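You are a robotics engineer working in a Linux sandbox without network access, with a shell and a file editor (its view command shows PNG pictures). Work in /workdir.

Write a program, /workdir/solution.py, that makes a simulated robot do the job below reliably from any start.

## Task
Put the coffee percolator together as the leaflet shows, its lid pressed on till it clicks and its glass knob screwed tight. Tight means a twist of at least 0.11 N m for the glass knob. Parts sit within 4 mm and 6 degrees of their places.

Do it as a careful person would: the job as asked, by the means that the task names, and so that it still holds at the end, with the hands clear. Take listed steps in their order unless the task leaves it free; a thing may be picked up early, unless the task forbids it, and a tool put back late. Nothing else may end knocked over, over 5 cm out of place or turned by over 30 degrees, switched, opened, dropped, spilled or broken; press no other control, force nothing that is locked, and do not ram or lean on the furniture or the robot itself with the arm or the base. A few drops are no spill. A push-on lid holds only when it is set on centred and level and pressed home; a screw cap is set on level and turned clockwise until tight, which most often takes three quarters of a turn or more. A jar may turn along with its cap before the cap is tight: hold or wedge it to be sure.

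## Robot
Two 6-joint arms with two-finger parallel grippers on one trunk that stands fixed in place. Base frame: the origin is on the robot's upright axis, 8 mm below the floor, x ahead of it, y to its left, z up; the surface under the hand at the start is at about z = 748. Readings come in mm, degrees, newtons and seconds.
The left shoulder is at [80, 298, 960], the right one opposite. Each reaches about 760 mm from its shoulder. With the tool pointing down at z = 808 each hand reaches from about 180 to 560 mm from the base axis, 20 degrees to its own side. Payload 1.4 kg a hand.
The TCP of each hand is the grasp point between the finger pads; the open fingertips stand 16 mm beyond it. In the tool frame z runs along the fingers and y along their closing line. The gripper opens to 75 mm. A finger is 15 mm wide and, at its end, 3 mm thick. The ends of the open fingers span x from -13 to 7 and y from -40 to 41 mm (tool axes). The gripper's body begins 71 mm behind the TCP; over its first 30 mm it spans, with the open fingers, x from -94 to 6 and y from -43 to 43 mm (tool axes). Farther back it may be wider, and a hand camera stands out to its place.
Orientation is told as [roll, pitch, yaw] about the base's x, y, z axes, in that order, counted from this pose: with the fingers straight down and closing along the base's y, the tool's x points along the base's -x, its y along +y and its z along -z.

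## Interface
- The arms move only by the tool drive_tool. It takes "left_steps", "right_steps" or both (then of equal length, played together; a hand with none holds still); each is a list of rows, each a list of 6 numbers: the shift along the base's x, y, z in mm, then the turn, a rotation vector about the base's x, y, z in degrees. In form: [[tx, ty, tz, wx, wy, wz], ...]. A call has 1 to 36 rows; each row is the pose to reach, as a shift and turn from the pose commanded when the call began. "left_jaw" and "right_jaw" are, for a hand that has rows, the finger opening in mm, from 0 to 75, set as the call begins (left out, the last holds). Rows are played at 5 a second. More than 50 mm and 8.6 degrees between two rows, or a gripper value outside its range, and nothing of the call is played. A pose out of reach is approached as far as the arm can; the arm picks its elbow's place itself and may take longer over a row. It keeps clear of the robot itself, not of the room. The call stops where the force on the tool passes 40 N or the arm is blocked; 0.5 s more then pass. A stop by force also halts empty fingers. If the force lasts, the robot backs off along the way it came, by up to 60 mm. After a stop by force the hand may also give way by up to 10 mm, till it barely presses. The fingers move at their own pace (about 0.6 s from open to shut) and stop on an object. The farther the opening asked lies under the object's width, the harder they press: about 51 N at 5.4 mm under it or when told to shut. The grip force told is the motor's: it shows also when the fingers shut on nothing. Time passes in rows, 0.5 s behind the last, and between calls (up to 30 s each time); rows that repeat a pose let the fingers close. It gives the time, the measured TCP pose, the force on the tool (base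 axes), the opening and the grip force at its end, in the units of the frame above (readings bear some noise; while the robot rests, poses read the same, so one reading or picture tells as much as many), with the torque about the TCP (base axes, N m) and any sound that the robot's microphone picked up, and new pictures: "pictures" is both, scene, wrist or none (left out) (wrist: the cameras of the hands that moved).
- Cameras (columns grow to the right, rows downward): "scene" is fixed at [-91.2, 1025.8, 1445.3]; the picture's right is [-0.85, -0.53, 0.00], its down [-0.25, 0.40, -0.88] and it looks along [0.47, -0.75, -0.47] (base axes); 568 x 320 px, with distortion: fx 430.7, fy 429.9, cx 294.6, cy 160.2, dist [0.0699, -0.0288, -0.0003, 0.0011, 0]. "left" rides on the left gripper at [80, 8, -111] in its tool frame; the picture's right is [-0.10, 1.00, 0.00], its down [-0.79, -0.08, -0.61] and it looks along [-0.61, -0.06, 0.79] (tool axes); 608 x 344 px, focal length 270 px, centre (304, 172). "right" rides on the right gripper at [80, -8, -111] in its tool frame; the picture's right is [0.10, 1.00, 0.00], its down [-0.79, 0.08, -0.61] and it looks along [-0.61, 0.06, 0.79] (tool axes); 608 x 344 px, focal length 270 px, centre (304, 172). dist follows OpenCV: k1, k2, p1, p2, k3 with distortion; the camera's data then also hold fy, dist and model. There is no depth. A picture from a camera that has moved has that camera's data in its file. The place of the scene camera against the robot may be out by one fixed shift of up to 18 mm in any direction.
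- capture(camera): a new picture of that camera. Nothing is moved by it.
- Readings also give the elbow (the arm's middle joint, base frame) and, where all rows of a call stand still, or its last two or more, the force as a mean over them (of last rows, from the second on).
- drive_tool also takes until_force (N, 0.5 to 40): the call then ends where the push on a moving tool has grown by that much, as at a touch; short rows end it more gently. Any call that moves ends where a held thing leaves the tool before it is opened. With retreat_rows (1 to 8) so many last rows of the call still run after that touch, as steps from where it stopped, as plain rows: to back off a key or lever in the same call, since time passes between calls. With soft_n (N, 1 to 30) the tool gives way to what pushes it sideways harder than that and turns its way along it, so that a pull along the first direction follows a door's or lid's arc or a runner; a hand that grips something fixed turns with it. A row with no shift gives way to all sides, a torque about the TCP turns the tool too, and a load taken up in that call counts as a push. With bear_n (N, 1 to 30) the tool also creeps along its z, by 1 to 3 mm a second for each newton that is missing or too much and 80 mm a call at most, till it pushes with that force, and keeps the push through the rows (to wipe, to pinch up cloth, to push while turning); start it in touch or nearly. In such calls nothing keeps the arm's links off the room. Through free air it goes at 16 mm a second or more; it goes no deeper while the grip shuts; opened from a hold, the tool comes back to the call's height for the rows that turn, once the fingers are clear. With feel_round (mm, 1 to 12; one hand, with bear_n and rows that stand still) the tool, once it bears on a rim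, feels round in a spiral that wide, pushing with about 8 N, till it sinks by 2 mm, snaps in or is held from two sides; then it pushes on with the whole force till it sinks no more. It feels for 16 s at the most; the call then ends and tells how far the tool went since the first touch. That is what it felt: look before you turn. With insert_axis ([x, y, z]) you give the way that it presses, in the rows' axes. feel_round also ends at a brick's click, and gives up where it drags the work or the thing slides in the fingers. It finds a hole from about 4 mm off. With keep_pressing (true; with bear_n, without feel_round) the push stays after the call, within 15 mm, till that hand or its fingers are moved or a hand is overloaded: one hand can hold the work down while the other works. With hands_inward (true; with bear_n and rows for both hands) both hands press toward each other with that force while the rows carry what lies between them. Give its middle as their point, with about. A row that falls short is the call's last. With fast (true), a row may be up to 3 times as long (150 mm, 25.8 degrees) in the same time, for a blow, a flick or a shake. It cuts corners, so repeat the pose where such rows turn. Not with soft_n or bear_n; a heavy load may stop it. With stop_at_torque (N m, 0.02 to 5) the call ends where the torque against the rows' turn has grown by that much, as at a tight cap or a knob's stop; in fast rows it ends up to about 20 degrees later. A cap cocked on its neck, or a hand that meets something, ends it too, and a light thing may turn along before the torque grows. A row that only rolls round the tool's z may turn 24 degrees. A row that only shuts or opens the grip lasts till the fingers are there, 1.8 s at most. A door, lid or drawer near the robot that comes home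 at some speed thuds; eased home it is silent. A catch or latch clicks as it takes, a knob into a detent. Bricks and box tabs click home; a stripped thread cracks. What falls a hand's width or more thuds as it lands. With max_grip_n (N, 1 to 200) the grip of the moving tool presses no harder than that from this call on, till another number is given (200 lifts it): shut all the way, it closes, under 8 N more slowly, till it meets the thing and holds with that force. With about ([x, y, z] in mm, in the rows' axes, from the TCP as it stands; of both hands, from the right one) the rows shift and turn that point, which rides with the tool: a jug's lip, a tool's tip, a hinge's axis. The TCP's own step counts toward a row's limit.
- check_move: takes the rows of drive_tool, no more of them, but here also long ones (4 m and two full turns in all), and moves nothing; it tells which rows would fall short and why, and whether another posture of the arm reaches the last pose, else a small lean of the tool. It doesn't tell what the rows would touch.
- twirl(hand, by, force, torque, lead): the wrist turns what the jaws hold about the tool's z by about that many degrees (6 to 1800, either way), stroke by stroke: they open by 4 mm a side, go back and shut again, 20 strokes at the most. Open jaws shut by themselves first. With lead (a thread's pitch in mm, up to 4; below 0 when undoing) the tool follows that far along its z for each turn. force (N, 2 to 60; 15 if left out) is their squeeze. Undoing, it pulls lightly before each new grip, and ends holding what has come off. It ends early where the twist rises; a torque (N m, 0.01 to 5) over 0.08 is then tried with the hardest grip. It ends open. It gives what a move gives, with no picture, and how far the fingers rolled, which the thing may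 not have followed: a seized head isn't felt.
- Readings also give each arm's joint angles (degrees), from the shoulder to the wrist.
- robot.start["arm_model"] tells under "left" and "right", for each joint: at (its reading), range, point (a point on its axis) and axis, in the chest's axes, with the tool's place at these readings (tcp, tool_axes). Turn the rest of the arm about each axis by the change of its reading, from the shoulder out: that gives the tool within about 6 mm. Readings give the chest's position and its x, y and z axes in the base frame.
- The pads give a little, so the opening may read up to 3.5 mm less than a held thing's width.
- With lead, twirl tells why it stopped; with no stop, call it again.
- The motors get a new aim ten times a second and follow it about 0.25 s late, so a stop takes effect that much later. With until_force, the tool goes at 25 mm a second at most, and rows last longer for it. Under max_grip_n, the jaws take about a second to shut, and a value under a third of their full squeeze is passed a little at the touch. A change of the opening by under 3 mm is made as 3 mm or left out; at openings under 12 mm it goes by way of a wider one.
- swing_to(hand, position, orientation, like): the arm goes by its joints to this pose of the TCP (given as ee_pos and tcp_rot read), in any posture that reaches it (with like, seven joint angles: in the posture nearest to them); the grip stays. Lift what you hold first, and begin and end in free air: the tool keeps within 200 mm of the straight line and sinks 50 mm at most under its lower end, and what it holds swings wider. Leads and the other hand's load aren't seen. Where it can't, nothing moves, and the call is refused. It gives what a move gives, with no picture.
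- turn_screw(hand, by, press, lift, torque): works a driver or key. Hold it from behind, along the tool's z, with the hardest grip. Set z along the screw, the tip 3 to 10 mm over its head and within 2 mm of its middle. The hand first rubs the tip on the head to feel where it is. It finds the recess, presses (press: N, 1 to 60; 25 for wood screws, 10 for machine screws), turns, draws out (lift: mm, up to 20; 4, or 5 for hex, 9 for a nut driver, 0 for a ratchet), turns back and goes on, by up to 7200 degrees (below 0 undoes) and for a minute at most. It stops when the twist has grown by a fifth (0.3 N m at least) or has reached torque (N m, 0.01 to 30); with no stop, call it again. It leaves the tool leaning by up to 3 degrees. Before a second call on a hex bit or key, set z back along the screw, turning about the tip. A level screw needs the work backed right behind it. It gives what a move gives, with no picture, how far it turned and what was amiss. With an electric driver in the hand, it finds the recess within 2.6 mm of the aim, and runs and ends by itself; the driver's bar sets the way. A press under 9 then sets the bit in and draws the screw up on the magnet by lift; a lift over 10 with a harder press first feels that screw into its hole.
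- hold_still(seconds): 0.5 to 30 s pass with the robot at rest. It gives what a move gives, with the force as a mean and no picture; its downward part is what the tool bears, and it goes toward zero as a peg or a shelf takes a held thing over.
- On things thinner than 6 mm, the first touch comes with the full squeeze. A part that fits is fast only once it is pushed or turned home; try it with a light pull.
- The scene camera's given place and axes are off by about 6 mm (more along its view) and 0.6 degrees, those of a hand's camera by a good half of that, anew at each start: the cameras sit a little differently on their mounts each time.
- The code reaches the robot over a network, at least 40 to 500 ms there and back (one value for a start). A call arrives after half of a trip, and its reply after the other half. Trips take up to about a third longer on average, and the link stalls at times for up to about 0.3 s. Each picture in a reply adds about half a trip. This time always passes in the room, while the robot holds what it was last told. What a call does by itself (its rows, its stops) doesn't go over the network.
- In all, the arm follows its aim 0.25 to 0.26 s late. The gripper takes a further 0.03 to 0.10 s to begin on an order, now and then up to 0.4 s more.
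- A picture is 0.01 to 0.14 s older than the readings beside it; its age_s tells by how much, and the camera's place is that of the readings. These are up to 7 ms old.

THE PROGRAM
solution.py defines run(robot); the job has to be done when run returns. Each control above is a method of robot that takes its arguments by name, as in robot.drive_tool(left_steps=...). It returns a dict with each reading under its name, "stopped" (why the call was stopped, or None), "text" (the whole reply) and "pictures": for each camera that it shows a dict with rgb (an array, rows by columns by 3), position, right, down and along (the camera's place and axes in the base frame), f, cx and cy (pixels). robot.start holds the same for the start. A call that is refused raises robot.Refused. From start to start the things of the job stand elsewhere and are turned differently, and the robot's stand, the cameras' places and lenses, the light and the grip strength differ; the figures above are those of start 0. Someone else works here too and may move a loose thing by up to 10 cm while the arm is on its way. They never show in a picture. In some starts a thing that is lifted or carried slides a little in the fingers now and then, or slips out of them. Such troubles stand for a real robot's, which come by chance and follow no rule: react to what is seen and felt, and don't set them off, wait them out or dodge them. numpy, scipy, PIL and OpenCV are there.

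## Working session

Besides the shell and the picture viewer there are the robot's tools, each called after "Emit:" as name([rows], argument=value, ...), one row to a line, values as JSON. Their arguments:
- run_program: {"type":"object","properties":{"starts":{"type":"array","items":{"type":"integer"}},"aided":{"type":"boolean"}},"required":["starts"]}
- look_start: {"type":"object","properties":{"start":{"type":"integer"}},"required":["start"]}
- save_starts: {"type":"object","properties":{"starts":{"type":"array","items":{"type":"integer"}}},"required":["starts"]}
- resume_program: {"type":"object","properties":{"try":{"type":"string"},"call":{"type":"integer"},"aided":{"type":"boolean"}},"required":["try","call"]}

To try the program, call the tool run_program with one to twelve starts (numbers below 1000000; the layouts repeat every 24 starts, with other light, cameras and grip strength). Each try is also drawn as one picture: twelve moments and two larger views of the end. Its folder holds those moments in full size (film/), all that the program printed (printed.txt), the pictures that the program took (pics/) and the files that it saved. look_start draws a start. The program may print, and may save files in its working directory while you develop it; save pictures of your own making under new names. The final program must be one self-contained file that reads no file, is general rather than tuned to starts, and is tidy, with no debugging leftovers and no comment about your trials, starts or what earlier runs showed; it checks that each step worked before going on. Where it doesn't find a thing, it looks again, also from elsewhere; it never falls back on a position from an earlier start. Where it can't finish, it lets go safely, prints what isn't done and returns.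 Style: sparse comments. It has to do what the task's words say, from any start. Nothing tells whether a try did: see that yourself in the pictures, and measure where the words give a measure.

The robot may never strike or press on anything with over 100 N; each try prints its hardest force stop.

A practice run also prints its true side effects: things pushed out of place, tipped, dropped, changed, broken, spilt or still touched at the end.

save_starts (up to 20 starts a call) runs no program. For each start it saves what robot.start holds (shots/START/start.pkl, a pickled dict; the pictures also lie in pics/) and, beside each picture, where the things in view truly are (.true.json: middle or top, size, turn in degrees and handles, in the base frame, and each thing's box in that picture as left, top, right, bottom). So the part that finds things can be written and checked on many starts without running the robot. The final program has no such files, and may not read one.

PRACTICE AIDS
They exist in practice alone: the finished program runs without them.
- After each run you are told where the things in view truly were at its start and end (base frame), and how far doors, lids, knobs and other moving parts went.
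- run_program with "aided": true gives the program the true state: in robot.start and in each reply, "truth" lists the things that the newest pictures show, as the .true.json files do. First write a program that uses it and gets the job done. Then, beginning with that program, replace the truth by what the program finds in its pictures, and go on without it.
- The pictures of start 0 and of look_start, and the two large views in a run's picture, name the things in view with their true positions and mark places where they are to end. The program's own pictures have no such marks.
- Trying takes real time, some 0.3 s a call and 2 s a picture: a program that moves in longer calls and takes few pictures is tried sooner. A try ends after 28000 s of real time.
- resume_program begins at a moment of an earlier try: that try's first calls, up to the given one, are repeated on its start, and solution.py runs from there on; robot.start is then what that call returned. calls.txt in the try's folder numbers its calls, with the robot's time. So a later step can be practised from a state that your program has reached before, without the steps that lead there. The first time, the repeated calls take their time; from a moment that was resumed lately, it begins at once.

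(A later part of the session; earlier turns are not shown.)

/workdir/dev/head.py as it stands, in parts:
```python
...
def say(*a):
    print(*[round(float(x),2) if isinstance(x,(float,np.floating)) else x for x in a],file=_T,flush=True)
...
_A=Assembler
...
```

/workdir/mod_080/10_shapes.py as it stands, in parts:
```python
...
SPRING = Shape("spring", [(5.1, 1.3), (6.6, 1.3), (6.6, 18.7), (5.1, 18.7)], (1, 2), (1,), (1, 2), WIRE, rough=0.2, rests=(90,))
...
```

View /workdir/pics/m.png

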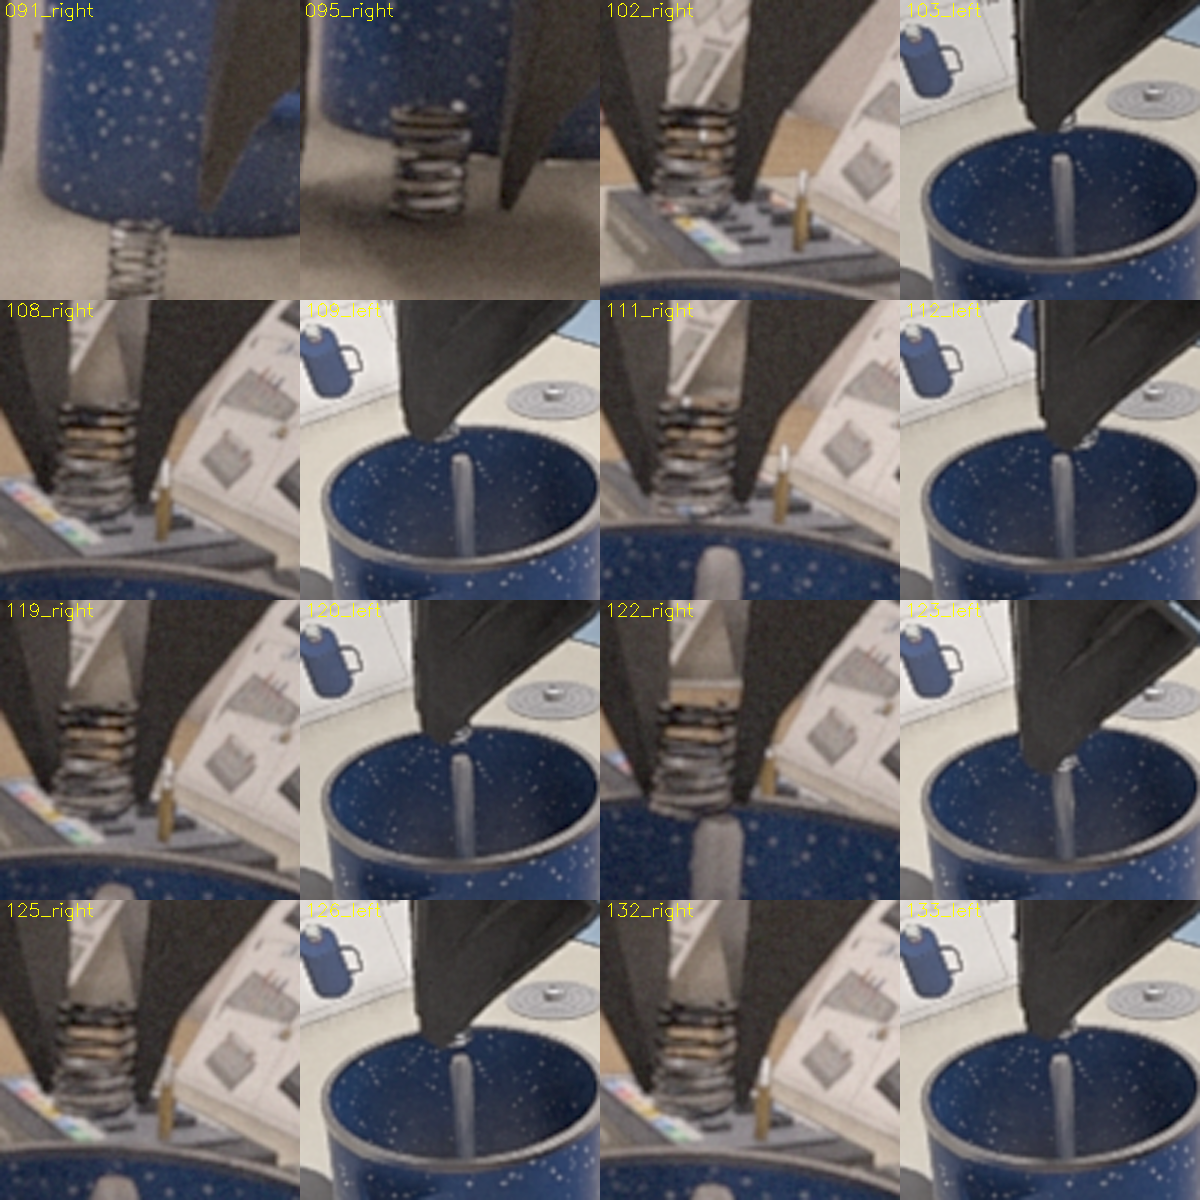

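```bash
cd /workdir && cat dev/lib.py; cat mod/25_arm.py; cat mod/40_scene.py
```

```text
import os
os.environ['OPENBLAS_NUM_THREADS']='1'
import glob,pickle,sys,time
sys.path.insert(0,'/workdir')
from mont import mont
for _f in sorted(glob.glob('/workdir/mod/*.py')): exec(compile(open(_f).read(),_f,'exec'))
cv2.setNumThreads(1)
np.set_printoptions(precision=2,suppress=True,linewidth=190)
NAMES={'percolator pot':POT,'pump stem':STEM,'stem spring':SPRING,'coffee basket':BASKET,'mesh filter':FILTER,'spreader plate':PLATE,'percolator lid':LID,'seal ring':RING,'glass knob':KNOB}
def truths(replies):
    T={}
    for r in replies:
        for t in r.get('truth') or []:
            if t['name'] in NAMES:
                s=NAMES[t['name']];T[s]=pose(np.r_[t['centre'][:2],t['foot_top_z'][0]]-direction(t['yaw'])*12*(s is POT),(0,0,t['yaw']))
    return T
def draw(v,things,scale=1,gamma=1):
    im=cv2.resize((255*(v.rgb/255)**gamma).astype('u1'),None,fx=scale,fy=scale,interpolation=cv2.INTER_CUBIC)
    for t in things:
        Z=inv(v.X)@t.X;eye=inv(Z)[:3,3];P,_=t.shape.edges(eye,4*norm(eye)/v.f/scale**.5);x=apply(Z,P);uv=v.project(x);ok=v.clear[v.index(uv)]&(x[:,2]>20)
        for o in things:
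            if o is not t: I=inv(o.X)@t.X;ok&=~o.shape.hides(apply(I,P),apply(I,eye))
        for q in (uv[ok]+.5)*scale-.5: cv2.circle(im,tuple(np.round(q*4).astype(int)),2,(0,255,0),-1,cv2.LINE_AA,2)
    return im
def log(*a): pass
def say(*a): print(*[round(float(x),2) if isinstance(x,float) else x for x in a])
def load(run):
    f=open(sorted(glob.glob(f'/workdir/runs/{run}/log.pkl'))[-1],'rb');L=[]
    try:
        while 1: L.append(pickle.load(f))
    except (EOFError,pickle.UnpicklingError): return L
def views_of(run):
    V=[]
    L=[l for l in load(run) if l[0]=='view']
    first={h:[l for l in L if l[1]==h][0][2] for h in('left','right')}
    for l in L:
        A=[Limb(h,first[h]) for h in('left','right')]
        for a,s in zip(A,l[3]): a.errors,a.mount,a.table_tint=s
        k=l[1]=='right';v=View(l[2],A[k],A[1-k]);v.table=l[4];v.reply=l[2];v.clock=l[2]['clock']
        v.T={NAMES[t['name']]:t for t in l[2].get('truth') or [] if t['name'] in NAMES};V.append(v)
    return V
def tfoot(t,s): return np.r_[t['centre'][:2],t['foot_top_z'][0]]-direction(t['yaw'])*13*(s is POT)
def rzmap(pairs,R,Z0,Z1,step=.25,arc=100,scale=3):
    rs=np.arange(1,R,step);zs=np.arange(Z1,Z0,-step);M=np.zeros((len(zs),len(rs)));N=M+1e-9
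    for v,t in pairs:
        Z=inv(v.X)@t.X;eye=inv(Z)[:3,3]
        gx,gy=(cv2.Sobel(v.image,-1,*o,scale=1/8)/v.light[...,None] for o in((1,0),(0,1)))
        for a in bearing(eye)+np.linspace(-arc,arc,41):
            P=rs[None,:,None]*direction(a)+zs[:,None,None]*UP
            uv=v.project(apply(Z,P));n=unit(v.project(apply(Z,P+.1*direction(a+90)))-uv)
            g=[cv2.remap(x,uv.astype('f4'),None,cv2.INTER_CUBIC) for x in(gx,gy)]
            e=norm(g[0]*n[...,1:]-g[1]*n[...,:1],axis=2)-1.5*norm(g[0]*n[...,:1]+g[1]*n[...,1:],axis=2)
            ok=v.clear[v.index(uv)];M+=np.sign(e)*np.sqrt(abs(e))*ok;N=N+ok
    M=M/(N+5);im=cv2.applyColorMap((np.clip(M/M.max(),0,1)**1.5*255).astype('u1'),cv2.COLORMAP_INFERNO)[...,::-1]
    im=np.ascontiguousarray(cv2.resize(im,None,fx=scale,fy=scale));k=scale/step
    for z in range(int(Z0//5+1)*5,int(Z1),5): cv2.putText(im,str(z),(6,int((Z1-z)*k)+4),0,.35,(255,255,255));cv2.line(im,(0,int((Z1-z)*k)),(5,int((Z1-z)*k)),(255,255,255))
    for r in range(5,int(R),5): cv2.putText(im,str(r),(int((r-1)*k)-5,16),0,.35,(255,255,255));cv2.line(im,(int((r-1)*k),0),(int((r-1)*k),5),(255,255,255))
    cv2.polylines(im,[np.array([((r-1)*k+1,(Z1-z)*k+1) for r,z in pairs[0][1].shape.profile]).astype('i4')],True,(0,255,255))
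    return im
def pot_in(v,closed=False,cover=()):
    f=tfoot(v.T[POT],POT);p=Thing(CLOSED_POT if closed else POT,pose(f),(3,3,3,.4,.4,1),False,150)
    seek([v],p,cover);S=fit([v],[p],0,cover,slack=.01)
    return p,quality(S,p),p.top-150*UP-f
def true_thing(v,s,d=0): return Thing(s,pose(np.array(v.T[s]['centre'])-s.height/2*UP+d),(.3,.3,.3,2,2,1),False,s.height/2)
class FakeRobot:
    Refused=KeyError
    def __init__(s,replies): s.replies=list(replies);s.start=s.replies[0]
    def capture(s,camera):
        r=s.replies.pop(0);assert camera in r['pictures'];return r
def called(*a): pass
def show(*a): pass
def report(*a): LAST[:]=a
def checkpoint(*a): pass
def qs(found): return [(round(float(s.quality),2),s.count) for s in found]
LAST=[]
def cks(run):
    out=[]
    for line in open(f'/workdir/runs/{run}/log.txt'):
        if line.startswith('== ck'):
            w=line.split();out.append((int(w[2]),' '.join(w[3:-1]),float(w[-1])))
    return out
_LOGS={}
def replay(run,call,clock):
    if run not in _LOGS: _LOGS.clear();_LOGS[run]=[l for l in load(run) if l[0]=='view']
    L=_LOGS[run]
    R=[l[2] for l in L if l[2]['clock']>=clock] or [L[-1][2]]
    body=Body(FakeRobot(R))
    class U(pickle.Unpickler):
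        def persistent_load(s,k): return body if k=='BODY' else globals()[{'_A':'Assembler'}.get(k,k)]
    return U(open(f'/workdir/runs/{run}/ck_{call}.pkl','rb')).load()
def true_rel(reply,shape):
    T={NAMES[t['name']]:t for t in reply.get('truth') or [] if t['name'] in NAMES}
    if POT not in T or shape not in T: return None
    f=lambda t:np.r_[t['centre'][:2],t['foot_top_z'][0]]
    return f(T[shape])-f(T[POT])+13.3*direction(T[POT]['yaw']),T[shape]['tilt']
# ---------------------------------------------------------------- moving

# How far an aim must lead each joint to overcome its friction, turning backward and forward.
FRICTION = np.array([(0.4, 1.8, 1.3, 1.15, 0.95, 0.8), (0.4, 1.45, 0.6, 1.2, 0.95, 0.7)])
STIFFNESS = np.array([80, 80, 80, 11, 10, 10]) * 1000 * RAD
TAP_FLOOR = np.array([(0.8, 2.6, 1.6, 2.0, 1.7, 1.3), (0.8, 2.1, 0.9, 1.8, 1.7, 1.3)])
TAP_SCATTER = np.array([0.1, 0.1, 0.25, 0.08, 0.06, 0.1])
TAP_GAIN = 0.5
JOINTS = np.arange(6)


class Body:
    """The robot, with its newest readings and those commanded poses that are known. A stop changes both of them."""

    def __init__(self, robot):
        self.robot, self.reply = robot, robot.start
        self.heard, self.commanded = "", {}

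    def call(self, control, **arguments):
        try:
            reply = getattr(self.robot, control)(**arguments)
        except self.robot.Refused as refusal:
            raise Setback(f"a move was refused ({refusal})") from refusal
        self.reply = {**self.reply, **reply}
        self.heard += str(reply.get("heard", ""))
        if reply.get("stopped"):
            self.commanded.clear()
        called(control, reply)  # DEV
        return self.reply


class Arm(Limb):
    def __init__(self, name, body):
        super().__init__(name, body.reply)
        self.body = body
        self.friction, self.tap_floor = FRICTION.copy(), TAP_FLOOR.copy()

    @property
    def q(self):
        return self.read_joints(self.body.reply)

    @property
    def tool(self):
        return self.tool_at(self.q)

    @property
    def opening(self):
        return self.body.reply[self.name + "_opening"]

    @property
    def torque(self):
        return self.body.reply[self.name + "_wrist_torque"][2]

    def levers(self, q, point):
        """The motion of a point that rides with the tool, for a degree of each joint."""
        tool = self.tool_at(q)
        return np.array([deviation(self.tool_at(q + turn), tool, point) for turn in np.eye(6) / 10]).T * 10

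    def lead_for(self, q, point, wrench):
        """How far the aims must lead the joints for the tool to exert this force (N) and torque (N mm)."""
        levers = self.levers(q, point) / [[RAD], [RAD], [RAD], [1], [1], [1]]
        return levers[:len(wrench)].T @ wrench / STIFFNESS

    def loading(self, q):
        """The shoulder's friction grows as the arm reaches out."""
        frames = chain(0, np.r_[0, q[1:]])
        return np.where(JOINTS == 1, (frames[5][0, 3] + frames[6][0, 3] - 80) / 880, 1)

    def commanded_pose(self):
        """Where this is not known, the present pose is commanded first."""
        reply, commanded = self.body.reply, self.body.commanded
        if self.name not in commanded:
            with suppress(Setback):
                self.body.call("swing_to", hand=self.name, position=reply[self.name + "_ee_pos"],
                               orientation=reply[self.name + "_tcp_rot"], like=reply[self.name + "_joint angles"])
                commanded[self.name] = self.read_pose(reply)
        return commanded.get(self.name, self.read_pose(reply))

    def play(self, aims, jaw=None, **options):
        if jaw is not None:
            options[self.name + "_jaw"] = float(np.clip(jaw, 0, 75))
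        for k in range(0, len(aims), 36):
            start = self.commanded_pose()
            poses = [chain(self.side, q.clip(JOINT_LOW - OVERRUN, JOINT_HIGH + OVERRUN))[6] for q in aims[k:k + 36]]
            rows = [[*(X[:3, 3] - start[:3, 3]), *twist(X @ inv(start))[3:]] for X in poses]
            known = self.body.commanded.pop(self.name, None) is not None
            reply = self.body.call("drive_tool", fast=True, **{self.name + "_steps": rows}, **options)
            if reply["stopped"]:
                raise Setback(reply["stopped"])
            if known and "approached as far" not in reply["text"]:
                self.body.commanded[self.name] = poses[-1]

    def led(self, track):
        """Aims that make the joints run through the track in spite of their friction, and their last directions."""
        steps = np.diff(np.vstack([self.q, track]), axis=0)
        way = np.tanh(steps / (abs(steps).max(1, keepdims=True) + 1e-6) / 0.03)
        lead = way * np.where(way > 0, self.friction[1], self.friction[0]) * [self.loading(q) for q in track]
        return list(track + lead), way[-1] * (abs(steps[-3:].sum(0)) > 0.8)

    def follow(self, track, jaw=None, push=None, free=True, **options):
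        aims, way = self.led(track)
        aims += [aims[-1], aims[-1], track[-1]]
        if push is not None:
            aims = [q + self.lead_for(q, *push) for q in aims]
        self.play(aims, jaw, **options)
        if distance(self.tool, self.tool_at(track[-1])) > 40:
            self.body.commanded.pop(self.name, None)
            raise Setback("a pose was not reached")
        if free and push is None and self.name in self.body.commanded:
            log('move', self.name, track, way, self.friction.copy(), self.q)  # DEV
            self.friction[(way > 0).astype(int), JOINTS] += 0.25 * ((track[-1] - self.q) * way).clip(-0.6, 0.6)

    def track(self, goals, step):
        """Joint readings along straight lines through the goals."""
        track, start = [], self.tool
        for goal in goals:
            turn = norm(twist(goal @ inv(start))[3:])
            count = int(max(norm(goal[:3, 3] - start[:3, 3]), 6 * turn) / step) + 1
            shares = np.r_[np.arange(1, count), count - 0.3, count] / count
            track += [self.joints_for(between(start, goal, share)) for share in shares]
            start = goal
        if track[-1] is None:
            raise Setback("a pose is out of reach")
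        return np.array([q for q in track if q is not None])

    def move(self, *goals, step=40, **options):
        self.follow(self.track(goals, step), **options)

    def nudge(self, goal, point, allowed):
        """Taps the fewest and finest joints until the point is where it would be with the tool at the goal."""
        allowed = np.array(allowed, float)
        self.tap_floor += 0.2 * (TAP_FLOOR - self.tap_floor)
        astray = norm(deviation(goal, self.tool, point)[:3]) + 6
        for tap in range(16):
            q, error = self.q, deviation(goal, self.tool, point) / allowed
            if abs(error).max() < max(1, tap / 7) or norm((error * allowed)[:3]) > astray:
                break
            levers = self.levers(q, point) / allowed[:, None]
            plans = []
            for used in list(product((0, 1), repeat=6))[1:]:
                turn = np.linalg.solve((levers * used).T @ (levers * used) + 0.02 * np.eye(6), (levers * used).T @ error)
                left = abs(levers @ turn - error)
                scatter = norm(levers * used * (TAP_SCATTER + 0.2 * abs(turn)))
                plans.append((scatter + norm(left) ** 2 + 30 * max(left.max() - 0.75, 0), turn))
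            turn = min(plans, key=first)[1]
            turn *= min(1, 1.8 / abs(turn).max())
            way, floors = np.sign(turn), ((turn > 0).astype(int), JOINTS)
            self.play([q + way * self.tap_floor[floors] * self.loading(q) + turn / TAP_GAIN, q + turn])
            went = (self.q - q) * way
            log('tap', self.name, turn, self.tap_floor[floors].copy(), went, error * allowed)  # DEV
            self.tap_floor[floors] += abs(way) * np.where(went < 0.06, 0.25, (abs(turn) - went).clip(-0.3, 0.3))
            self.tap_floor = np.minimum(self.tap_floor, TAP_FLOOR + 1.3)
        if norm(deviation(goal, self.tool, point)[:3]) > 5 and self.joints_for(goal) is not None:
            self.move(goal, step=10, free=False)

    def grip(self, opening, force=200):
        self.play([solve_joints(self.side, self.commanded_pose())[0]] * 3, opening, max_grip_n=force)


# ---------------------------------------------------------------- the table and what is on it

AREA_LOW, AREA_HIGH = np.array([140, -620]), np.array([940, 620])
CELL = 5
HANDLE = np.array([(70, 0, 119), (85, 0, 119), (100, 0, 105), (100, 0, 90), (100, 0, 75), (100, 0, 60), (85, 0, 42), (70, 0, 42)])
SPOUT = np.array([(-62, 0, 130), (-68, 0, 136), (-60, 5, 136), (-60, -5, 136)])
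POSTS = {POT: [(0, 60, 152), (75, 13, 128), (97, 13, 128), (-66, 17, 143)], STEM: [(0, 34, 10), (0, 12, 160)],
         LID: [(0, 57, 15), (0, 35, 22), (0, 13, 39)], PLATE: [(0, 46, 3), (0, 11, 15)]}
IMPOSSIBLE = 1000


class Scene:
    def __init__(self, arms):
        self.arms = arms
        self.table = 742.0
        self.things = {}
        self.sightings = []
        self.handle = 0.0
        self.crown_top = POT_HEIGHT
        self.bare = np.zeros((AREA_HIGH - AREA_LOW) // CELL, bool)
        self.room = np.zeros(self.bare.shape)

    def others(self, shape):
        return [thing for thing in self.things.values() if thing.shape is not shape]

    def places(self, step):
        return grid(*(np.arange(low, high, step) for low, high in zip(AREA_LOW, AREA_HIGH)), [self.table])

    def refine(self, doubts=(20, 20)):
        for doubt in doubts:
            self.table = adjust(self.sightings, self.table, self.arms, doubt=doubt)

    def spot_alone(self, view, shape):
        """Finds a coloured part in a single view whose place is only roughly known."""
        places = likely_places([view], shape, self.places(5))
        for place in peaks(places, likeness([view], shape, places), 1, 0):
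            ray = place + shape.height / 2 * UP - view.X[:3, 3]
            places = place + grid(span(12, 2), span(12, 2), span(0.12, 0.03)) @ np.array([(1, 0, 0), (0, 1, 0), ray])
            scores = likeness([view], shape, places)
            thing = Thing(shape, pose(places[scores.argmax()]), (30, 30, 20, 3, 3, 1), False)
            found = fit([view], [thing], self.table, sigmas=(4, 3, 2, 2, 1.5, 1, 0.8), slack=0.01)
            if scores.max() > 0.2 and quality(found, thing) > 0.5 and found[0].share > 0.6:
                return found
        return []

    def calibrate(self, views):
        """Finds the arms' errors from the coloured parts, seen from several places."""
        self.sightings = []
        for shape in (POT, LID, FILTER, RING):
            found = [s for view in views for s in self.spot_alone(view, shape)]
            groups = [[s for s in found if norm(s.thing.foot - lead.thing.foot) < 50] for lead in found]
            group = max(groups, key=len, default=[])
            if len(group) > 1:
                thing = Thing(shape, pose(np.mean([s.thing.foot for s in group], 0)))
                for s in group:
                    s.thing = thing
                self.sightings += group
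        self.refine((1e5, 1e3, 100, 20, 20))
        for view in views:
            view.update()

    def search(self, views, shape, places):
        """The best match of a shape standing at one of the places: its score, the thing and its sightings."""
        others = self.others(shape)
        for other in others:
            if other.on_table:
                places = places[norm((places - other.foot)[:, :2], axis=1) > shape.radius + other.shape.radius - 8]
        places = likely_places(views, shape, places)
        best = (0, None)
        for place in peaks(places, likeness(views, shape, places, others), 3, 15):
            close = place + grid(span(3, 1), span(3, 1), [0])
            scores = likeness(views, shape, close, others)
            if scores.max() > best[0]:
                best = scores.max(), close[scores.argmax()]
        if best[1] is None:
            return 0, None, []
        thing = Thing(shape, pose(best[1]))
        return best[0], thing, fit(views, [thing], self.table, others, (2, 1.5, 1, 0.8), slack=1.0)

    def find(self, views, shape):
        """Looks for a standing part all over the table, and notes where it is."""
        score, thing, found = self.search(views, shape, self.places(3))
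        say('  find', shape.name, score, thing and thing.foot, thing and quality(found, thing))  # DEV
        if score <= (0.1 if shape is SPRING else 0.22):
            return []
        self.things[shape] = thing
        return found

    def find_fallen(self, views, shape, to_beat):
        """Looks for a lying part where something is new or like it, and notes it if its edges fit better than this."""
        others = [replace(other, shape=CLOSED_POT) if other.shape is POT else other for other in self.others(shape)]
        places = self.places(CELL)
        middles = places + Thing(shape, shape.leaning(shape.rests[0])).middle
        new, seen = np.zeros((2, len(places)))
        for view in views:
            watched = view.without(others) & (self.room_at(view.on_plane(self.table)) > 2 * CELL)
            at = view.index(view.pixels(middles))
            new += watched[at] * np.sqrt(cv2.blur(np.float32(watched & (view.layers[TABLE] < 80)), (15, 15))[at])
            seen += watched[at]
        slack = (3, 8, 5 + shape.height / 6, 15, 0.5 + len(shape.rests), 1)
        alike = self.search(views, shape, self.places(3))[1]
        for place in peaks(places, new / (seen + 2), 3, 50) + ([alike.foot] if alike else []):
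            near = [view for view in views if view.clear[view.index(view.pixels(place))]]
            things = [Thing(shape, pose(place, turn * UP) @ shape.leaning(lean), slack, False, shape.height / 2)
                      for lean in shape.rests for turn in range(0, 360, 30)]
            for k in np.argsort([seek(near, thing, others) for thing in things if near])[-3:]:
                match = quality(fit(near, [things[k]], self.table, others, slack=0.01), things[k])
                say('  fallen?', shape.name, match, to_beat, things[k].middle.round(), round(bearing(things[k].X[:3, 2])))  # DEV
                if match > to_beat:
                    self.things[shape], to_beat = things[k], match

    def learn(self, sightings, views):
        self.sightings += [s for s in sightings if s.quality > 0.5 and s.thing.shape not in (SPRING, KNOB)]
        self.refine()
        for view in views:
            view.update()

    def find_handle(self, views):
        angles = np.arange(0, 360, 3)
        pot = self.things[POT]
        spots = np.array([apply(pose(pot.foot, (0, 0, angle)), np.vstack([HANDLE, SPOUT])) for angle in angles])
        scores = np.zeros(len(angles))
        for view in views:
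            at = view.index(view.pixels(spots))
            blue = view.layers[BLUE][at] / 127 - view.layers[TABLE][at] / 127 - 0.3
            scores += (blue * view.without(self.things.values())[at]).sum(1)
        self.handle = angles[scores.argmax()]

    def map_table(self, views):
        """Notes where bare table was seen or a part stands, and how far each place is from anything else."""
        places = self.places(CELL)
        bare = self.bare.ravel()
        for view in views:
            at = view.index(view.pixels(places))
            steep = unit(view.X[:3, 3] - places)[:, 2] > 0.5
            bare |= view.clear[at] & steep & (view.layers[TABLE][at] > 80)
        for thing in self.things.values():
            bare |= norm((places - thing.foot)[:, :2], axis=1) < thing.shape.radius + 9
        closed = cv2.morphologyEx(self.bare.astype("u1"), cv2.MORPH_CLOSE, np.ones((3, 3), "u1"))
        self.room = cv2.distanceTransform(np.pad(closed, 1), cv2.DIST_L2, 5)[1:-1, 1:-1] * CELL

    def room_at(self, points):
        cells = np.clip(np.round((points[..., :2] - AREA_LOW) / CELL).astype(int), 0, np.array(self.room.shape) - 1)
        return self.room[cells[..., 0], cells[..., 1]]

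    def posts_of(self, shape, foot, turn=0):
        """A part as upright cylinders: x, y, radius and top."""
        own = POSTS.get(shape, [(0, shape.radius, shape.height + 2)]) + [(0, 25, self.crown_top)] * (shape is POT)
        return np.array([(*(foot + away * direction(self.handle + turn))[:2], r, self.table + z) for away, r, z in own])

    def posts(self, but=()):
        things = [thing for shape, thing in self.things.items() if shape not in but]
        standing = [self.posts_of(thing.shape, thing.foot) for thing in things if not thing.fallen]
        lying = [(x, y, thing.shape.radius + 2, 2 * z - self.table)
                 for thing in things if thing.fallen for x, y, z in (thing.foot, thing.middle, thing.top)]
        return np.vstack([(0, 0, 90, 1500), *standing, *lying])

    def strangeness(self, points):
        """A cost for points that are low over places which are not bare."""
        return 4 * np.sqrt(((points[:, 2] < self.table + 55) & (self.room_at(points) == 0)).sum())


def gap_to(points, posts):
    aside = np.hypot(points[:, :1] - posts[:, 0], points[:, 1:2] - posts[:, 1]) - posts[:, 2]
    return np.maximum(aside, points[:, 2:] - posts[:, 3]).min()


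def nearness(gap):
    return max(14 - gap, 0) ** 2 / 2 + IMPOSSIBLE * (gap < 3)
```

```bash
cd /workdir && cat mod/20_kin.py; cat dev/head.py; cat runs/080_start541/pics/102_right.json; ls shots | tr '\n' ' '
```

```text
# ---------------------------------------------------------------- the arms' build

JOINT_POINTS = np.array([(60, 0, 919.1), (80, 0, 960), (80, 0, 1224), (325, 0, 1284), (325, 0, 1210), (325, 0, 1210)])
JOINT_AXES = np.array([(0, 0, 1), (0, 1, 0), (0, 1, 0), (0, 1, 0), (-1, 0, 0), (0, 0, -1)], float)
LINKS = [pose(step) for step in np.diff(np.vstack([JOINT_POINTS, (281, 0, 1043.7)]), axis=0)]
UPPER_ARM, FOREARM, FULL_STRETCH = 264.0, np.hypot(245, 60), 511.0
TRUNK_FRONT, TRUNK_TOP = 195.0, 1000.0
JOINT_LOW = np.array([-120, -60, -60, -140, -80, -112])
JOINT_HIGH = np.array([120, 112, 70, -5, 80, 112])
OVERRUN = 2.8

# A finger in the tool frame, y counted from its pad.
FINGER_EDGE = np.array([(6, 20.64, -45), (6, 14.4, -30), (6, 10.19, -20), (6, 6.18, -10), (6, 4.5, 0), (6, 1.83, 15),
                        (6, 0.67, 16), (6, -0.78, 16), (-5, -0.66, 16), (-13, -0.81, 7), (-27, -0.4, -11),
                        (-42, 0.68, -28)]) - (-0.8, 0, 3.2)
FINGER_PIECES = (np.vstack([FINGER_EDGE[3:11], (-27, 4, -14)]),
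                 np.array([(6.8, -0.7, -13), (6.8, 6.2, -13), (-27, -0.4, -14), (-27, 4, -14), (6.8, 28, -59),
                           (6.8, 0, -71), (6.8, 20, -71), (-55, 0, -43), (-55, 14, -58), (-55, 0, -71)]),
                 np.array([(-55, 0, -43), (-95, 0, -54), (-95, 6, -54), (-55, 14, -58), (-55, 14, -71), (-95, 0, -71),
                           (-55, 0, -71), (-95, 6, -71)]))
HAND_PIECES = (grid((-94, 6), (-44, 44), (-101, -70)), grid((-80, -8), (-36, 36), (-200, -101)))
CAMERA_PIECES = (np.array([(x, y, z) for x, z in ((104, -121), (88, -101), (68, -117), (84, -137)) for y in (-21, 21)]),
                 grid((-8, 80), (-14, 14), (-140, -120)))


def hand_pieces(opening):
    return [(piece + (0, opening / 2, 0)) * (1, sign, 1) for piece in FINGER_PIECES for sign in (-1, 1)] + list(HAND_PIECES)


def chain(side, q, errors=None):
    """The frames of the six joints and of the tool, each with a small error of its own if given."""
    if errors is not None:
        q, errors = q + joint_shift(q, errors[:3]), np.r_[0, 0, 0, errors[3:]]
    X = pose(JOINT_POINTS[0] + (0, 300 * side, 0))
    frames = []
    for i in range(7):
        if errors is not None:
            X = X @ motion(errors[6 * i:6 * i + 6])
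        frames.append(X)
        if i < 6:
            X = X @ pose(turn=JOINT_AXES[i] * q[i]) @ LINKS[i]
        if i == 5:
            X = X @ DOWNWARD
    return frames


def joint_shift(q, shift):
    """The turns by which the joints shift the tool. They are limited, so the shift fades as the arm stretches."""
    frames = np.array(chain(0, q))
    axes = np.einsum("nij,nj->ni", frames[:6, :3, :3], JOINT_AXES)
    J = np.c_[np.cross(axes, frames[6, :3, 3] - frames[:6, :3, 3]) * RAD, axes]
    turn = np.linalg.solve(J @ J.T + 1e-6 * np.eye(6), J[:, :3] @ shift)
    return turn / max(abs(turn).max() / 10, 1)


def corner(a, b, opposite):
    return np.arccos(np.clip((a * a + b * b - opposite ** 2) / (2 * a * b), -1, 1))


def solve_joints(side, X):
    """Joint angles of the ideal arm for tool poses, and how far these stretch it."""
    wrist = X[..., :3, 3] - 44 * X[..., :3, 0] - 166.3 * X[..., :3, 2] - (60, 300 * side, 960)
    q1 = bearing(wrist)
    R = X[..., :3, :3] @ DOWNWARD[:3, :3]
    out, across = (np.einsum("...i,...ij->...j", direction(q1 + turn), R) for turn in (0, 90))
    lean = np.arctan2(out[..., 2], R[..., 2, 2])
    q5 = np.arcsin(np.clip(across[..., 2], -1, 1))
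    q6 = -np.arctan2(across[..., 0], across[..., 1])
    r, z = norm(wrist[..., :2], axis=-1) - 20 + 74 * np.sin(lean), wrist[..., 2] + 74 * np.cos(lean)
    stretch = np.hypot(r, z)
    q2 = np.arctan2(r, z) - corner(stretch, UPPER_ARM, FOREARM)
    q3 = np.pi - corner(UPPER_ARM, FOREARM, stretch) - np.arctan2(245, 60)
    return np.stack([q1 * RAD, q2, q3, lean - q2 - q3, q5, q6], -1) / RAD, stretch


def link_error_weights():
    """Inverse covariance of the link errors. Most lies in the wrist, and leaves the TCP right at one posture."""
    sigma = np.tile([0.6, 0.6, 0.6, 0.3, 0.2, 0.2], (7, 1))
    sigma[3, 4], sigma[4, 3], sigma[5, 5], sigma[6, 1], sigma[0, 4] = 2.5, 1.5, 2.0, 2.5, 0.4
    frames = chain(0, [0, 26, 4, -30, 0, 0])
    spread = np.eye(42)
    for i in (3, 4, 5):
        spread[:3, 6 * i + 3:6 * i + 6] = -carry(frames[i], pose(frames[6][:3, 3]))[:3, 3:]
    spread *= sigma.ravel()
    return inv(spread @ spread.T)


LINK_ERROR_WEIGHTS = link_error_weights()


def camera_pose(picture):
    X = pose(picture["position"])
    X[:3, :3] = Rotation.from_matrix(np.array([picture[k] for k in ("right", "down", "along")]).T).as_matrix()
    return X


class Limb:
    """What is known of one arm's true build."""

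    def __init__(self, name, start):
        self.name = name
        self.side = 1 if name == "left" else -1
        self.root = np.array([60.0, 300.0 * self.side, 0.0])
        self.errors = np.zeros(42)
        self.mount = self.told_mount = inv(self.read_pose(start)) @ camera_pose(start["pictures"][name])
        self.table_tint = None

    def read_pose(self, reply):
        X = pose(reply[self.name + "_ee_pos"])
        X[:3, :3] = Rotation.from_euler("xyz", reply[self.name + "_tcp_rot"], degrees=True).as_matrix()
        return X @ DOWNWARD

    def read_joints(self, reply):
        return solve_joints(self.side, self.read_pose(reply))[0]

    def tool_at(self, q):
        return chain(self.side, q, self.errors)[6]

    def joints_for(self, X):
        """The joint readings at which the tool truly is at X, or None."""
        ideal = X
        for _ in range(16):
            q, stretch = solve_joints(self.side, ideal)
            reached = self.tool_at(q)
            if distance(reached, X) < 0.05:
                break
            ideal = X @ inv(reached) @ chain(self.side, q)[6]
        if stretch > 170 and (q > JOINT_LOW - OVERRUN).all() and (q < JOINT_HIGH + OVERRUN).all():
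            return q
        return None


import pickle as _pk
_F=open('log.pkl','wb');_T=open('log.txt','w')
np.set_printoptions(precision=2,suppress=True,linewidth=200)
def log(*a):
    _pk.dump(a,_F);_F.flush()
def say(*a):
    print(*[round(float(x),2) if isinstance(x,(float,np.floating)) else x for x in a],file=_T,flush=True)
_N={'percolator pot':POT,'pump stem':STEM,'stem spring':SPRING,'coffee basket':BASKET,'mesh filter':FILTER,'spreader plate':PLATE,'percolator lid':LID,'seal ring':RING,'glass knob':KNOB}
def true_rel(job,shape):
    T={_N[t['name']]:t for t in job.body.reply.get('truth') or [] if t['name'] in _N}
    if POT not in T or shape not in T: return ''
    f=lambda t:np.r_[t['centre'][:2],t['foot_top_z'][0]]
    return 'T%s t%s'%((f(T[shape])-f(T[POT])+13.3*direction(T[POT]['yaw'])).round(1),T[shape]['tilt'])
_K=[0]
def show(v,things,tag):
    import os
    os.makedirs('my',exist_ok=True);scale=2
    im=cv2.resize((255*(v.rgb/255)**.8).astype('u1'),None,fx=scale,fy=scale,interpolation=cv2.INTER_CUBIC)
    for t in things:
        Z=inv(v.X)@t.X;eye=inv(Z)[:3,3];P,_=t.shape.edges(eye,4*norm(eye)/v.f);x=apply(Z,P);uv=v.project(x);ok=v.clear[v.index(uv)]&(x[:,2]>20)
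        for o in things:
            if o is not t: I=inv(o.X)@t.X;ok&=~o.shape.hides(apply(I,P),apply(I,eye))
        for q in (uv[ok]+.5)*scale-.5: cv2.circle(im,tuple(np.round(q*4).astype(int)),2,(0,255,0),-1,cv2.LINE_AA,2)
    _K[0]+=1;cv2.imwrite('my/%03d_%s_%s.jpg'%(_K[0],tag,v.arm.name[0]),im[::-1,::-1,::-1])
    print('#%d'%_K[0],end='',file=_T)
_C=[0]
def called(control,r):
    _C[0]+=1
    t=r['text']
    if r.get('stopped'): say('  !stopped',_C[0],r['stopped'])
    for line in t.split('\n'):
        if any(w in line.lower() for w in ('sound','click','thud','crack','heard','approached')): say('  !',_C[0],line[:300])
class _P(_pk.Pickler):
    def persistent_id(s,o):
        if isinstance(o,Body): return 'BODY'
        if isinstance(o,Shape) or isinstance(o,type):
            for k,v in globals().items():
                if v is o and k.isidentifier() and k!='Rotation': return k
def checkpoint(job,tag):
    with open('ck_%d.pkl'%_C[0],'wb') as f: _P(f).dump(job)
    say('== ck',_C[0],tag,job.body.reply['clock'])
def restore(robot,path):
    body=Body(robot)
    class U(_pk.Unpickler):
        def persistent_load(s,k): return body if k=='BODY' else globals()[k]
    _C[0]=int(path.split('_')[-1][:-4])
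    return U(open(path,'rb')).load()
def truth(job,shape):
    for t in job.body.reply.get('truth') or []:
        if _N.get(t['name']) is shape: return t['centre'],t['foot_top_z'],'yaw',t['yaw'],'tilt',t['tilt']

def qs(found): return [(round(float(s.quality),2),s.count) for s in found]
def report(job,tag,views,pot,part,found):
    for v in views: show(v,[pot,part],tag)
    rel=inv(pot.X)@part.X
    say(' '+tag,part.shape.name[:4],rel[:3,3].round(1),'t%.1f'%tilt(rel),qs(found),true_rel(job,part.shape),true_rel(job,STEM) if tag=='held' and part.shape in(SPRING,BASKET,FILTER,PLATE) else '')
def finish(job):
    say('END',[s.name for s in job.done],job.body.reply['clock'],_C[0])
_A=Assembler
def _make(robot):
    import os
    if robot.start['clock']>0:
        job=restore(robot,open('/workdir/resume.txt').read().strip())
        job.body.call('hold_still',seconds=.5);job.fetched=set(job.fetched)
        return job
    return _A(robot)
_run=run
def run(robot):
    global Assembler
    Assembler=_make
    try: _run(robot)
    except Exception:
        import traceback;say(traceback.format_exc());raise

_look=Worker.look
def _logged_look(self,arm):
    view=_look(self,arm)
    log('view', arm.name, self.body.reply, [(a.errors.copy(), a.mount, a.table_tint) for a in self.arms], self.scene.table)
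    return view
Worker.look=_logged_look
{"position": [275.8, 68.0, 969.0], "right": [-0.8987, 0.4369, -0.0386], "down": [0.0181, 0.1246, 0.992], "along": [0.4381, 0.8909, -0.1199], "f": 270.5, "cx": 304.0, "cy": 172.0, "age_s": 0.047}0 1 10 100 1008 1009 1010 1011 1012 1013 1014 1015 1016 1017 1018 1019 1020 1021 1022 1023 1024 1025 1026 1027 1028 1029 1030 1031 1032 1033 1034 1035 1036 1037 1038 1039 1040 1041 1042 1043 1044 1045 1046 1047 1048 1049 105 1050 1051 1052 1053 1054 1055 1056 1057 1058 1059 1060 1061 1062 1063 1064 1065 1066 1067 1068 1069 107 1070 1071 1072 1073 1074 1075 1076 1077 1078 1079 1080 1081 1082 1083 1084 1085 1086 1087 1088 1089 1090 1091 1092 1093 1094 1095 1096 1097 1098 1099 11 1100 1101 1102 1103 1104 1105 1106 1107 1108 1109 1110 1111 1112 1113 1114 1115 1116 1117 1118 1119 112 1120 1121 1122 1123 1124 1125 114 12 129 13 14 15 153 16 17 177 18 19 2 20 201 21 22 225 23 249 273 297 3 321 345 369 393 4 417 48 49 5 50 506 51 515 52 529 53 533 54 55 56 57 58 59 6 60 61 62 63 64 65 66 67 68 69 7 70 71 75 76 77 8 81 83 86 88 9 90 92 99 
```

```bash
cd /workdir && cat build.sh && cat > dev/stop_spring.py <<'E'
TRIAL_SHIFTS=TRIAL_SHIFTS[:3]
class _Halt(Exception): pass
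_fit_part=_A.fit_part
def _fp(self,shape,again):
    try: _fit_part(self,shape,again)
    except Setback as e:
        if shape is SPRING and 'go on' in str(e): say('HALT',e);raise _Halt()
        raise
    if shape is SPRING: raise _Halt()
_A.fit_part=_fp
_run2=run
def run(robot):
    try: _run2(robot)
    except _Halt: print('halted')
E
sh build.sh dev/stop_spring.py
```

```text
cd /workdir; cat mod/*.py dev/head.py $1 > solution.py; python3 -m py_compile solution.py
```

Emit:
run_program(starts=[541,546], aided=true)

```text
start 541: the program ran to its end; ended at 251 s after 185 calls; force stops 0; side effects: perk spring is still touched; picture: runs/081_start541/film.png
truly, at the start (base frame, mm): percolator pot middle [598.0, 10.0, 824.0], turned -33.0 degrees; pump stem middle [630.0, 184.0, 827.0], turned 112.0 degrees; stem spring middle [331.0, 75.0, 759.0], turned 53.0 degrees; coffee basket middle [473.0, 221.0, 769.0], turned 94.0 degrees; mesh filter middle [325.0, 323.0, 765.0], turned 172.0 degrees; spreader plate middle [609.0, -161.0, 756.0], turned 15.0 degrees; seal ring middle [335.0, -37.0, 753.0], turned -144.0 degrees; percolator lid middle [435.0, -192.0, 768.0], turned -3.0 degrees; glass knob middle [440.0, 23.0, 764.0], turned -43.0 degrees; rubber grommet middle [387.0, -482.0, 755.0], turned -91.0 degrees; rubber grommet middle [385.0, -534.0, 755.0], turned -91.0 degrees; burner thumb nut middle [384.0, -591.0, 755.0], turned -91.0 degrees; large burner cap middle [472.0, -473.0, 753.0], turned -91.0 degrees; large flame ring middle [465.0, -562.0, 753.0], turned -91.0 degrees; cover thumb nut middle [385.0, 437.0, 755.0], turned -91.0 degrees; large burner head middle [462.0, -650.0, 760.0], turned -91.0 degrees
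truly, at the end (base frame, mm): percolator pot middle [350.0, 169.0, 824.0], turned -66.0 degrees; pump stem middle [344.0, 181.0, 831.0], turned 99.0 degrees; stem spring middle [344.0, 192.0, 928.0], turned 38.0 degrees; coffee basket middle [473.0, 221.0, 769.0], turned 94.0 degrees; mesh filter middle [325.0, 323.0, 765.0], turned 172.0 degrees; spreader plate middle [609.0, -161.0, 756.0], turned 15.0 degrees; seal ring middle [335.0, -37.0, 753.0], turned -144.0 degrees; percolator lid middle [435.0, -192.0, 768.0], turned -3.0 degrees; panel cover middle [559.0, 377.0, 780.0], turned -1.0 degrees
halted

start 546: the program ran to its end; ended at 177 s after 121 calls; force stops 0; side effects: none; picture: runs/081_start546/film.png
truly, at the start (base frame, mm): percolator pot middle [502.0, 38.0, 824.0], turned -73.0 degrees; pump stem middle [697.0, -53.0, 827.0], turned -131.0 degrees; stem spring middle [535.0, 184.0, 759.0], turned 170.0 degrees; coffee basket middle [746.0, 127.0, 769.0], turned -134.0 degrees; mesh filter middle [627.0, 192.0, 765.0], turned -126.0 degrees; spreader plate middle [583.0, -243.0, 756.0], turned 110.0 degrees; seal ring middle [669.0, -156.0, 753.0], turned -64.0 degrees; percolator lid middle [433.0, -165.0, 768.0], turned -121.0 degrees; glass knob middle [384.0, -60.0, 764.0], turned -125.0 degrees; pan support middle [310.0, -588.0, 781.0], turned -129.0 degrees; large flame ring middle [243.0, -463.0, 753.0], turned -129.0 degrees; large burner cap middle [302.0, -397.0, 753.0], turned -129.0 degrees; rubber grommet middle [196.0, -393.0, 755.0], turned -129.0 degrees; large burner head middle [188.0, -532.0, 760.0], turned -129.0 degrees; rubber grommet middle [229.0, -352.0, 755.0], turned -129.0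 degrees; burner thumb nut middle [161.0, -438.0, 755.0], turned -129.0 degrees
truly, at the end (base frame, mm): percolator pot middle [458.0, 7.0, 824.0], turned -77.0 degrees; pump stem middle [455.0, 20.0, 831.0], turned -113.0 degrees; stem spring middle [455.0, 21.0, 829.0], turned 160.0 degrees; coffee basket middle [746.0, 127.0, 769.0], turned -134.0 degrees; mesh filter middle [627.0, 192.0, 765.0], turned -126.0 degrees; spreader plate middle [583.0, -243.0, 756.0], turned 110.0 degrees; seal ring middle [669.0, -156.0, 753.0], turned -64.0 degrees; percolator lid middle [433.0, -165.0, 768.0], turned -121.0 degrees; glass knob middle [384.0, -60.0, 764.0], turned -125.0 degrees; rubber grommet middle [229.0, -352.0, 755.0], turned -129.0 degrees; large burner cap middle [302.0, -397.0, 753.0], turned -129.0 degrees; rubber grommet middle [196.0, -393.0, 755.0], turned -129.0 degrees; drip bowl middle [403.0, -471.0, 755.0], turned -129.0 degrees; large flame ring middle [243.0, -463.0, 753.0], turned -129.0 degrees
halted
```

```bash
cd /workdir && cat runs/081_start541/log.txt | cut -c1-200
```

```text
  find pot 0.56 [588.07  22.09 741.97] 0.64
  find lid 0.59 [ 435.56 -190.45  741.83] 0.71
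  find filter 0.39 [322.9  325.63 741.5 ] 0.78
  find seal ring 0.67 [334.21 -35.31 741.38] 0.85
  find basket 0.7 [472.06 225.1  741.18] 0.64
  find plate 0.65 [ 611.32 -156.95  741.12] 0.61
  find stem 0.52 [630.32 188.26 742.17] 0.7
  find knob 0.51 [440.45  26.23 741.91] 0.66
  find spring 0.58 [330.43  77.45 741.84] 0.65
table 741.9 handle 330 ([598.0, 10.0, 824.0], [749.0, 899.0], 'yaw', -33.0, 'tilt', 0)
== ck 28 pot 41.0
rearrange? pot 271.59 0.07
pot left cost 0.07 pitch 39.0 h 128 t 41.0
#1 pick [(0.78, 408)] [ 0.38 -0.27  4.2 ] [ 32.58 -14.76 -39.03]
#2 pick [(0.8, 367)] [1.28 1.71 4.2 ] [1.68 2.78 0.94]
#3 pick [(0.79, 367), (0.78, 374)] [1.01 1.18 4.12] [-0.29 -0.47  0.48]
 grip 3.6 60.0
 stand 52.39 [350.  180.  755.9] -36.3 3
#4 confirm [(0.79, 404)] [-2.21  2.35  2.99] ([350.0, 169.0, 824.0], [749.0, 899.0], 'yaw', -66.0, 'tilt', 0)
== ck 45 stem 88.6
stem left cost 1.26 pitch 33.0 h 128 t 88.6
#5 pick [(0.8, 117)] [2.43 4.02 3.05] [ 33.07   4.08 -49.55]
#6 pick [(0.72, 208)] [3.1  1.84 3.63] [-0.71 -2.46  0.18]
#7 pick [(0.73, 208), (0.73, 206)] [3.   1.85 3.79] [-0.52 -0.55  0.28]
 grip 7.0 53.3
== ck 58 over pot 113.3
#8#9 held stem [ -4.7  -5.  176.2] t0.7 [(0.55, 37), (0.87, 173), (0.69, 292), (0.68, 140)] T[ -3.6  -2.2 174. ] t0 
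== ck 68 settle 125.8
#10#11 seat stem [-0.4  0.8  4.4] t0.1 [(0.78, 148), (0.72, 30)] T[-0.6 -0.2  4. ] t0 
== ck 74 spring 134.2
spring right cost 11.2 pitch 45.0 h 9 t 134.2
#12 pick [(0.68, 54)] [2.52 2.33 5.41] [  1.74  42.13 -32.73]
#13 pick [(0.63, 75)] [2.51 2.11 5.77] [-0.53  0.09  0.77]
 grip 13.9 16.5
== ck 84 over pot 158.6
#14#15 held spri [ -7.6  -3.3 178.6] t0.5 [] T[ -8.6   4.8 177. ] t0 T[-0.6 -0.2  4. ] t0
#16#17 held spri [  5.3   9.2 164.3] t0.5 [] T[ -1.6   8.8 168. ] t1 T[-0.6 -0.2  4. ] t0
#18#19 held spri [ -5.5  -6.  172.5] t0.6 [] T[ -6.6   1.8 173. ] t1 T[-0.6 -0.2  4. ] t0
#20#21 held spri [  4.7   9.5 165.4] t0.7 [] T[ -1.6   9.8 168. ] t1 T[-0.6 -0.2  4. ] t0
#22#23 held spri [ -3.4  -5.3 167.2] t1.3 [] T[ -6.6   1.8 170. ] t2 T[-0.6 -0.2  4. ] t0
#24#25 held spri [ -2.5  -2.5 171.3] t0.9 [] T[ -3.6   7.8 173. ] t0 T[-0.6 -0.2  4. ] t0
#26#27 held spri [  5.2  10.8 147. ] t1.5 [] T[ -2.6   9.8 146. ] t2 T[-1.6 -1.2  4. ] t1
#28#29 held spri [  5.   10.8 163.4] t1.0 [] T[ -1.6  10.8 167. ] t0 T[-0.6 -0.2  4. ] t0
#30#31 held spri [ -3.6  -4.8 170.7] t1.3 [] T[ -5.6   1.8 172. ] t2 T[-0.6 -0.2  4. ] t0
#32#33 held spri [ -0.8  -1.8 168.9] t0.6 [] T[ -1.6   7.8 171. ] t0 T[-0.6 -0.2  4. ] t0
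#34#35 held spri [  7.8  12.7 171.5] t0.7 [] T[ -1.6   9.8 172. ] t0 T[-0.6 -0.2  4. ] t0
#36#37 held spri [ -4.9  -5.6 165.8] t0.9 [] T[ -8.6  -1.2 170. ] t1 T[-0.6 -0.2  4. ] t0
#38#39 held spri [ -3.2  -3.4 169.3] t0.8 [] T[ -4.6   5.8 172. ] t1 T[-0.6 -0.2  4. ] t0
#40#41 held spri [  5.9  10.2 159.6] t1.0 [] T[ -1.6   9.8 161. ] t2 T[0.4 0.8 4. ] t0
#42#43 held spri [  6.9  12.3 167. ] t1.7 [] T[ -0.6   9.8 167. ] t1 T[-0.6 -0.2  4. ] t0
#44#45 held spri [ -3.2  -3.7 165.4] t0.8 [] T[ -6.6   0.8 168. ] t3 T[-0.6 -0.2  4. ] t0
#46#47 held spri [ -2.1  -3.  170.5] t1.7 [] T[ -2.6   5.8 172. ] t2 T[-0.6 -0.2  4. ] t0
#48#49 held spri [  8.9  14.3 169.7] t1.4 [] T[  0.4  11.8 170. ] t2 T[-0.6 -0.2  4. ] t0
#50#51 held spri [ -5.3  -5.5 168.2] t1.9 [] T[ -8.6  -0.2 171. ] t4 T[-0.6 -0.2  4. ] t0
#52#53 held spri [ -1.7  -0.9 168.9] t0.9 [] T[ -3.6   6.8 171. ] t2 T[-0.6 -0.2  4. ] t0
#54#55 held spri [  6.2  11.4 159.2] t0.5 [] T[ -0.6   9.8 159. ] t6 T[-0.6 -0.2  4. ] t0
HALT the spring does not go on
Traceback (most recent call last):
  File "solution.py", line 2260, in _fp
    try: _fit_part(self,shape,again)
         ~~~~~~~~~^^^^^^^^^^^^^^^^^^
  File "solution.py", line 2125, in fit_part
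    self.put_in(hold)
    ~~~~~~~~~~~^^^^^^
  File "solution.py", line 2033, in put_in
    {STEM: self.put_stem, LID: self.put_lid, RING: self.put_ring, KNOB: self.put_knob}.get(hold.shape, self.thread)(hold)
    ~~~~~~~~~~~~~~~~~~~~~~~~~~~~~~~~~~~~~~~~~~~~~~~~~~~~~~~~~~~~~~~~~~~~~~~~~~~~~~~~~~~~~~~~~~~~~~~~~~~~~~~~~~~~~~~^^^^^^
  File "solution.py", line 1979, in thread
    pot = self.engage(self.axis + STEM_TIP * UP, 8 if hold.shape is SPRING else 3.5)
  File "solution.py", line 1959, in engage
    raise Setback(f"the {hold.shape.name} does not go on")
<run_path>.Setback: the spring does not go on

During handling of the above exception, another exception occurred:

Traceback (most recent call last):
  File "solution.py", line 2246, in run
    try: _run(robot)
         ~~~~^^^^^^^
  File "solution.py", line 2171, in run
    assembler.assemble()
    ~~~~~~~~~~~~~~~~~~^^
  File "solution.py", line 2149, in assemble
    self.fit_part(shape, attempt > 0)
    ~~~~~~~~~~~~~^^^^^^^^^^^^^^^^^^^^
  File "solution.py", line 2262, in _fp
    if shape is SPRING and 'go on' in str(e): say('HALT',e);raise _Halt()
                                                            ^^^^^^^^^^^^^
<run_path>._Halt
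```

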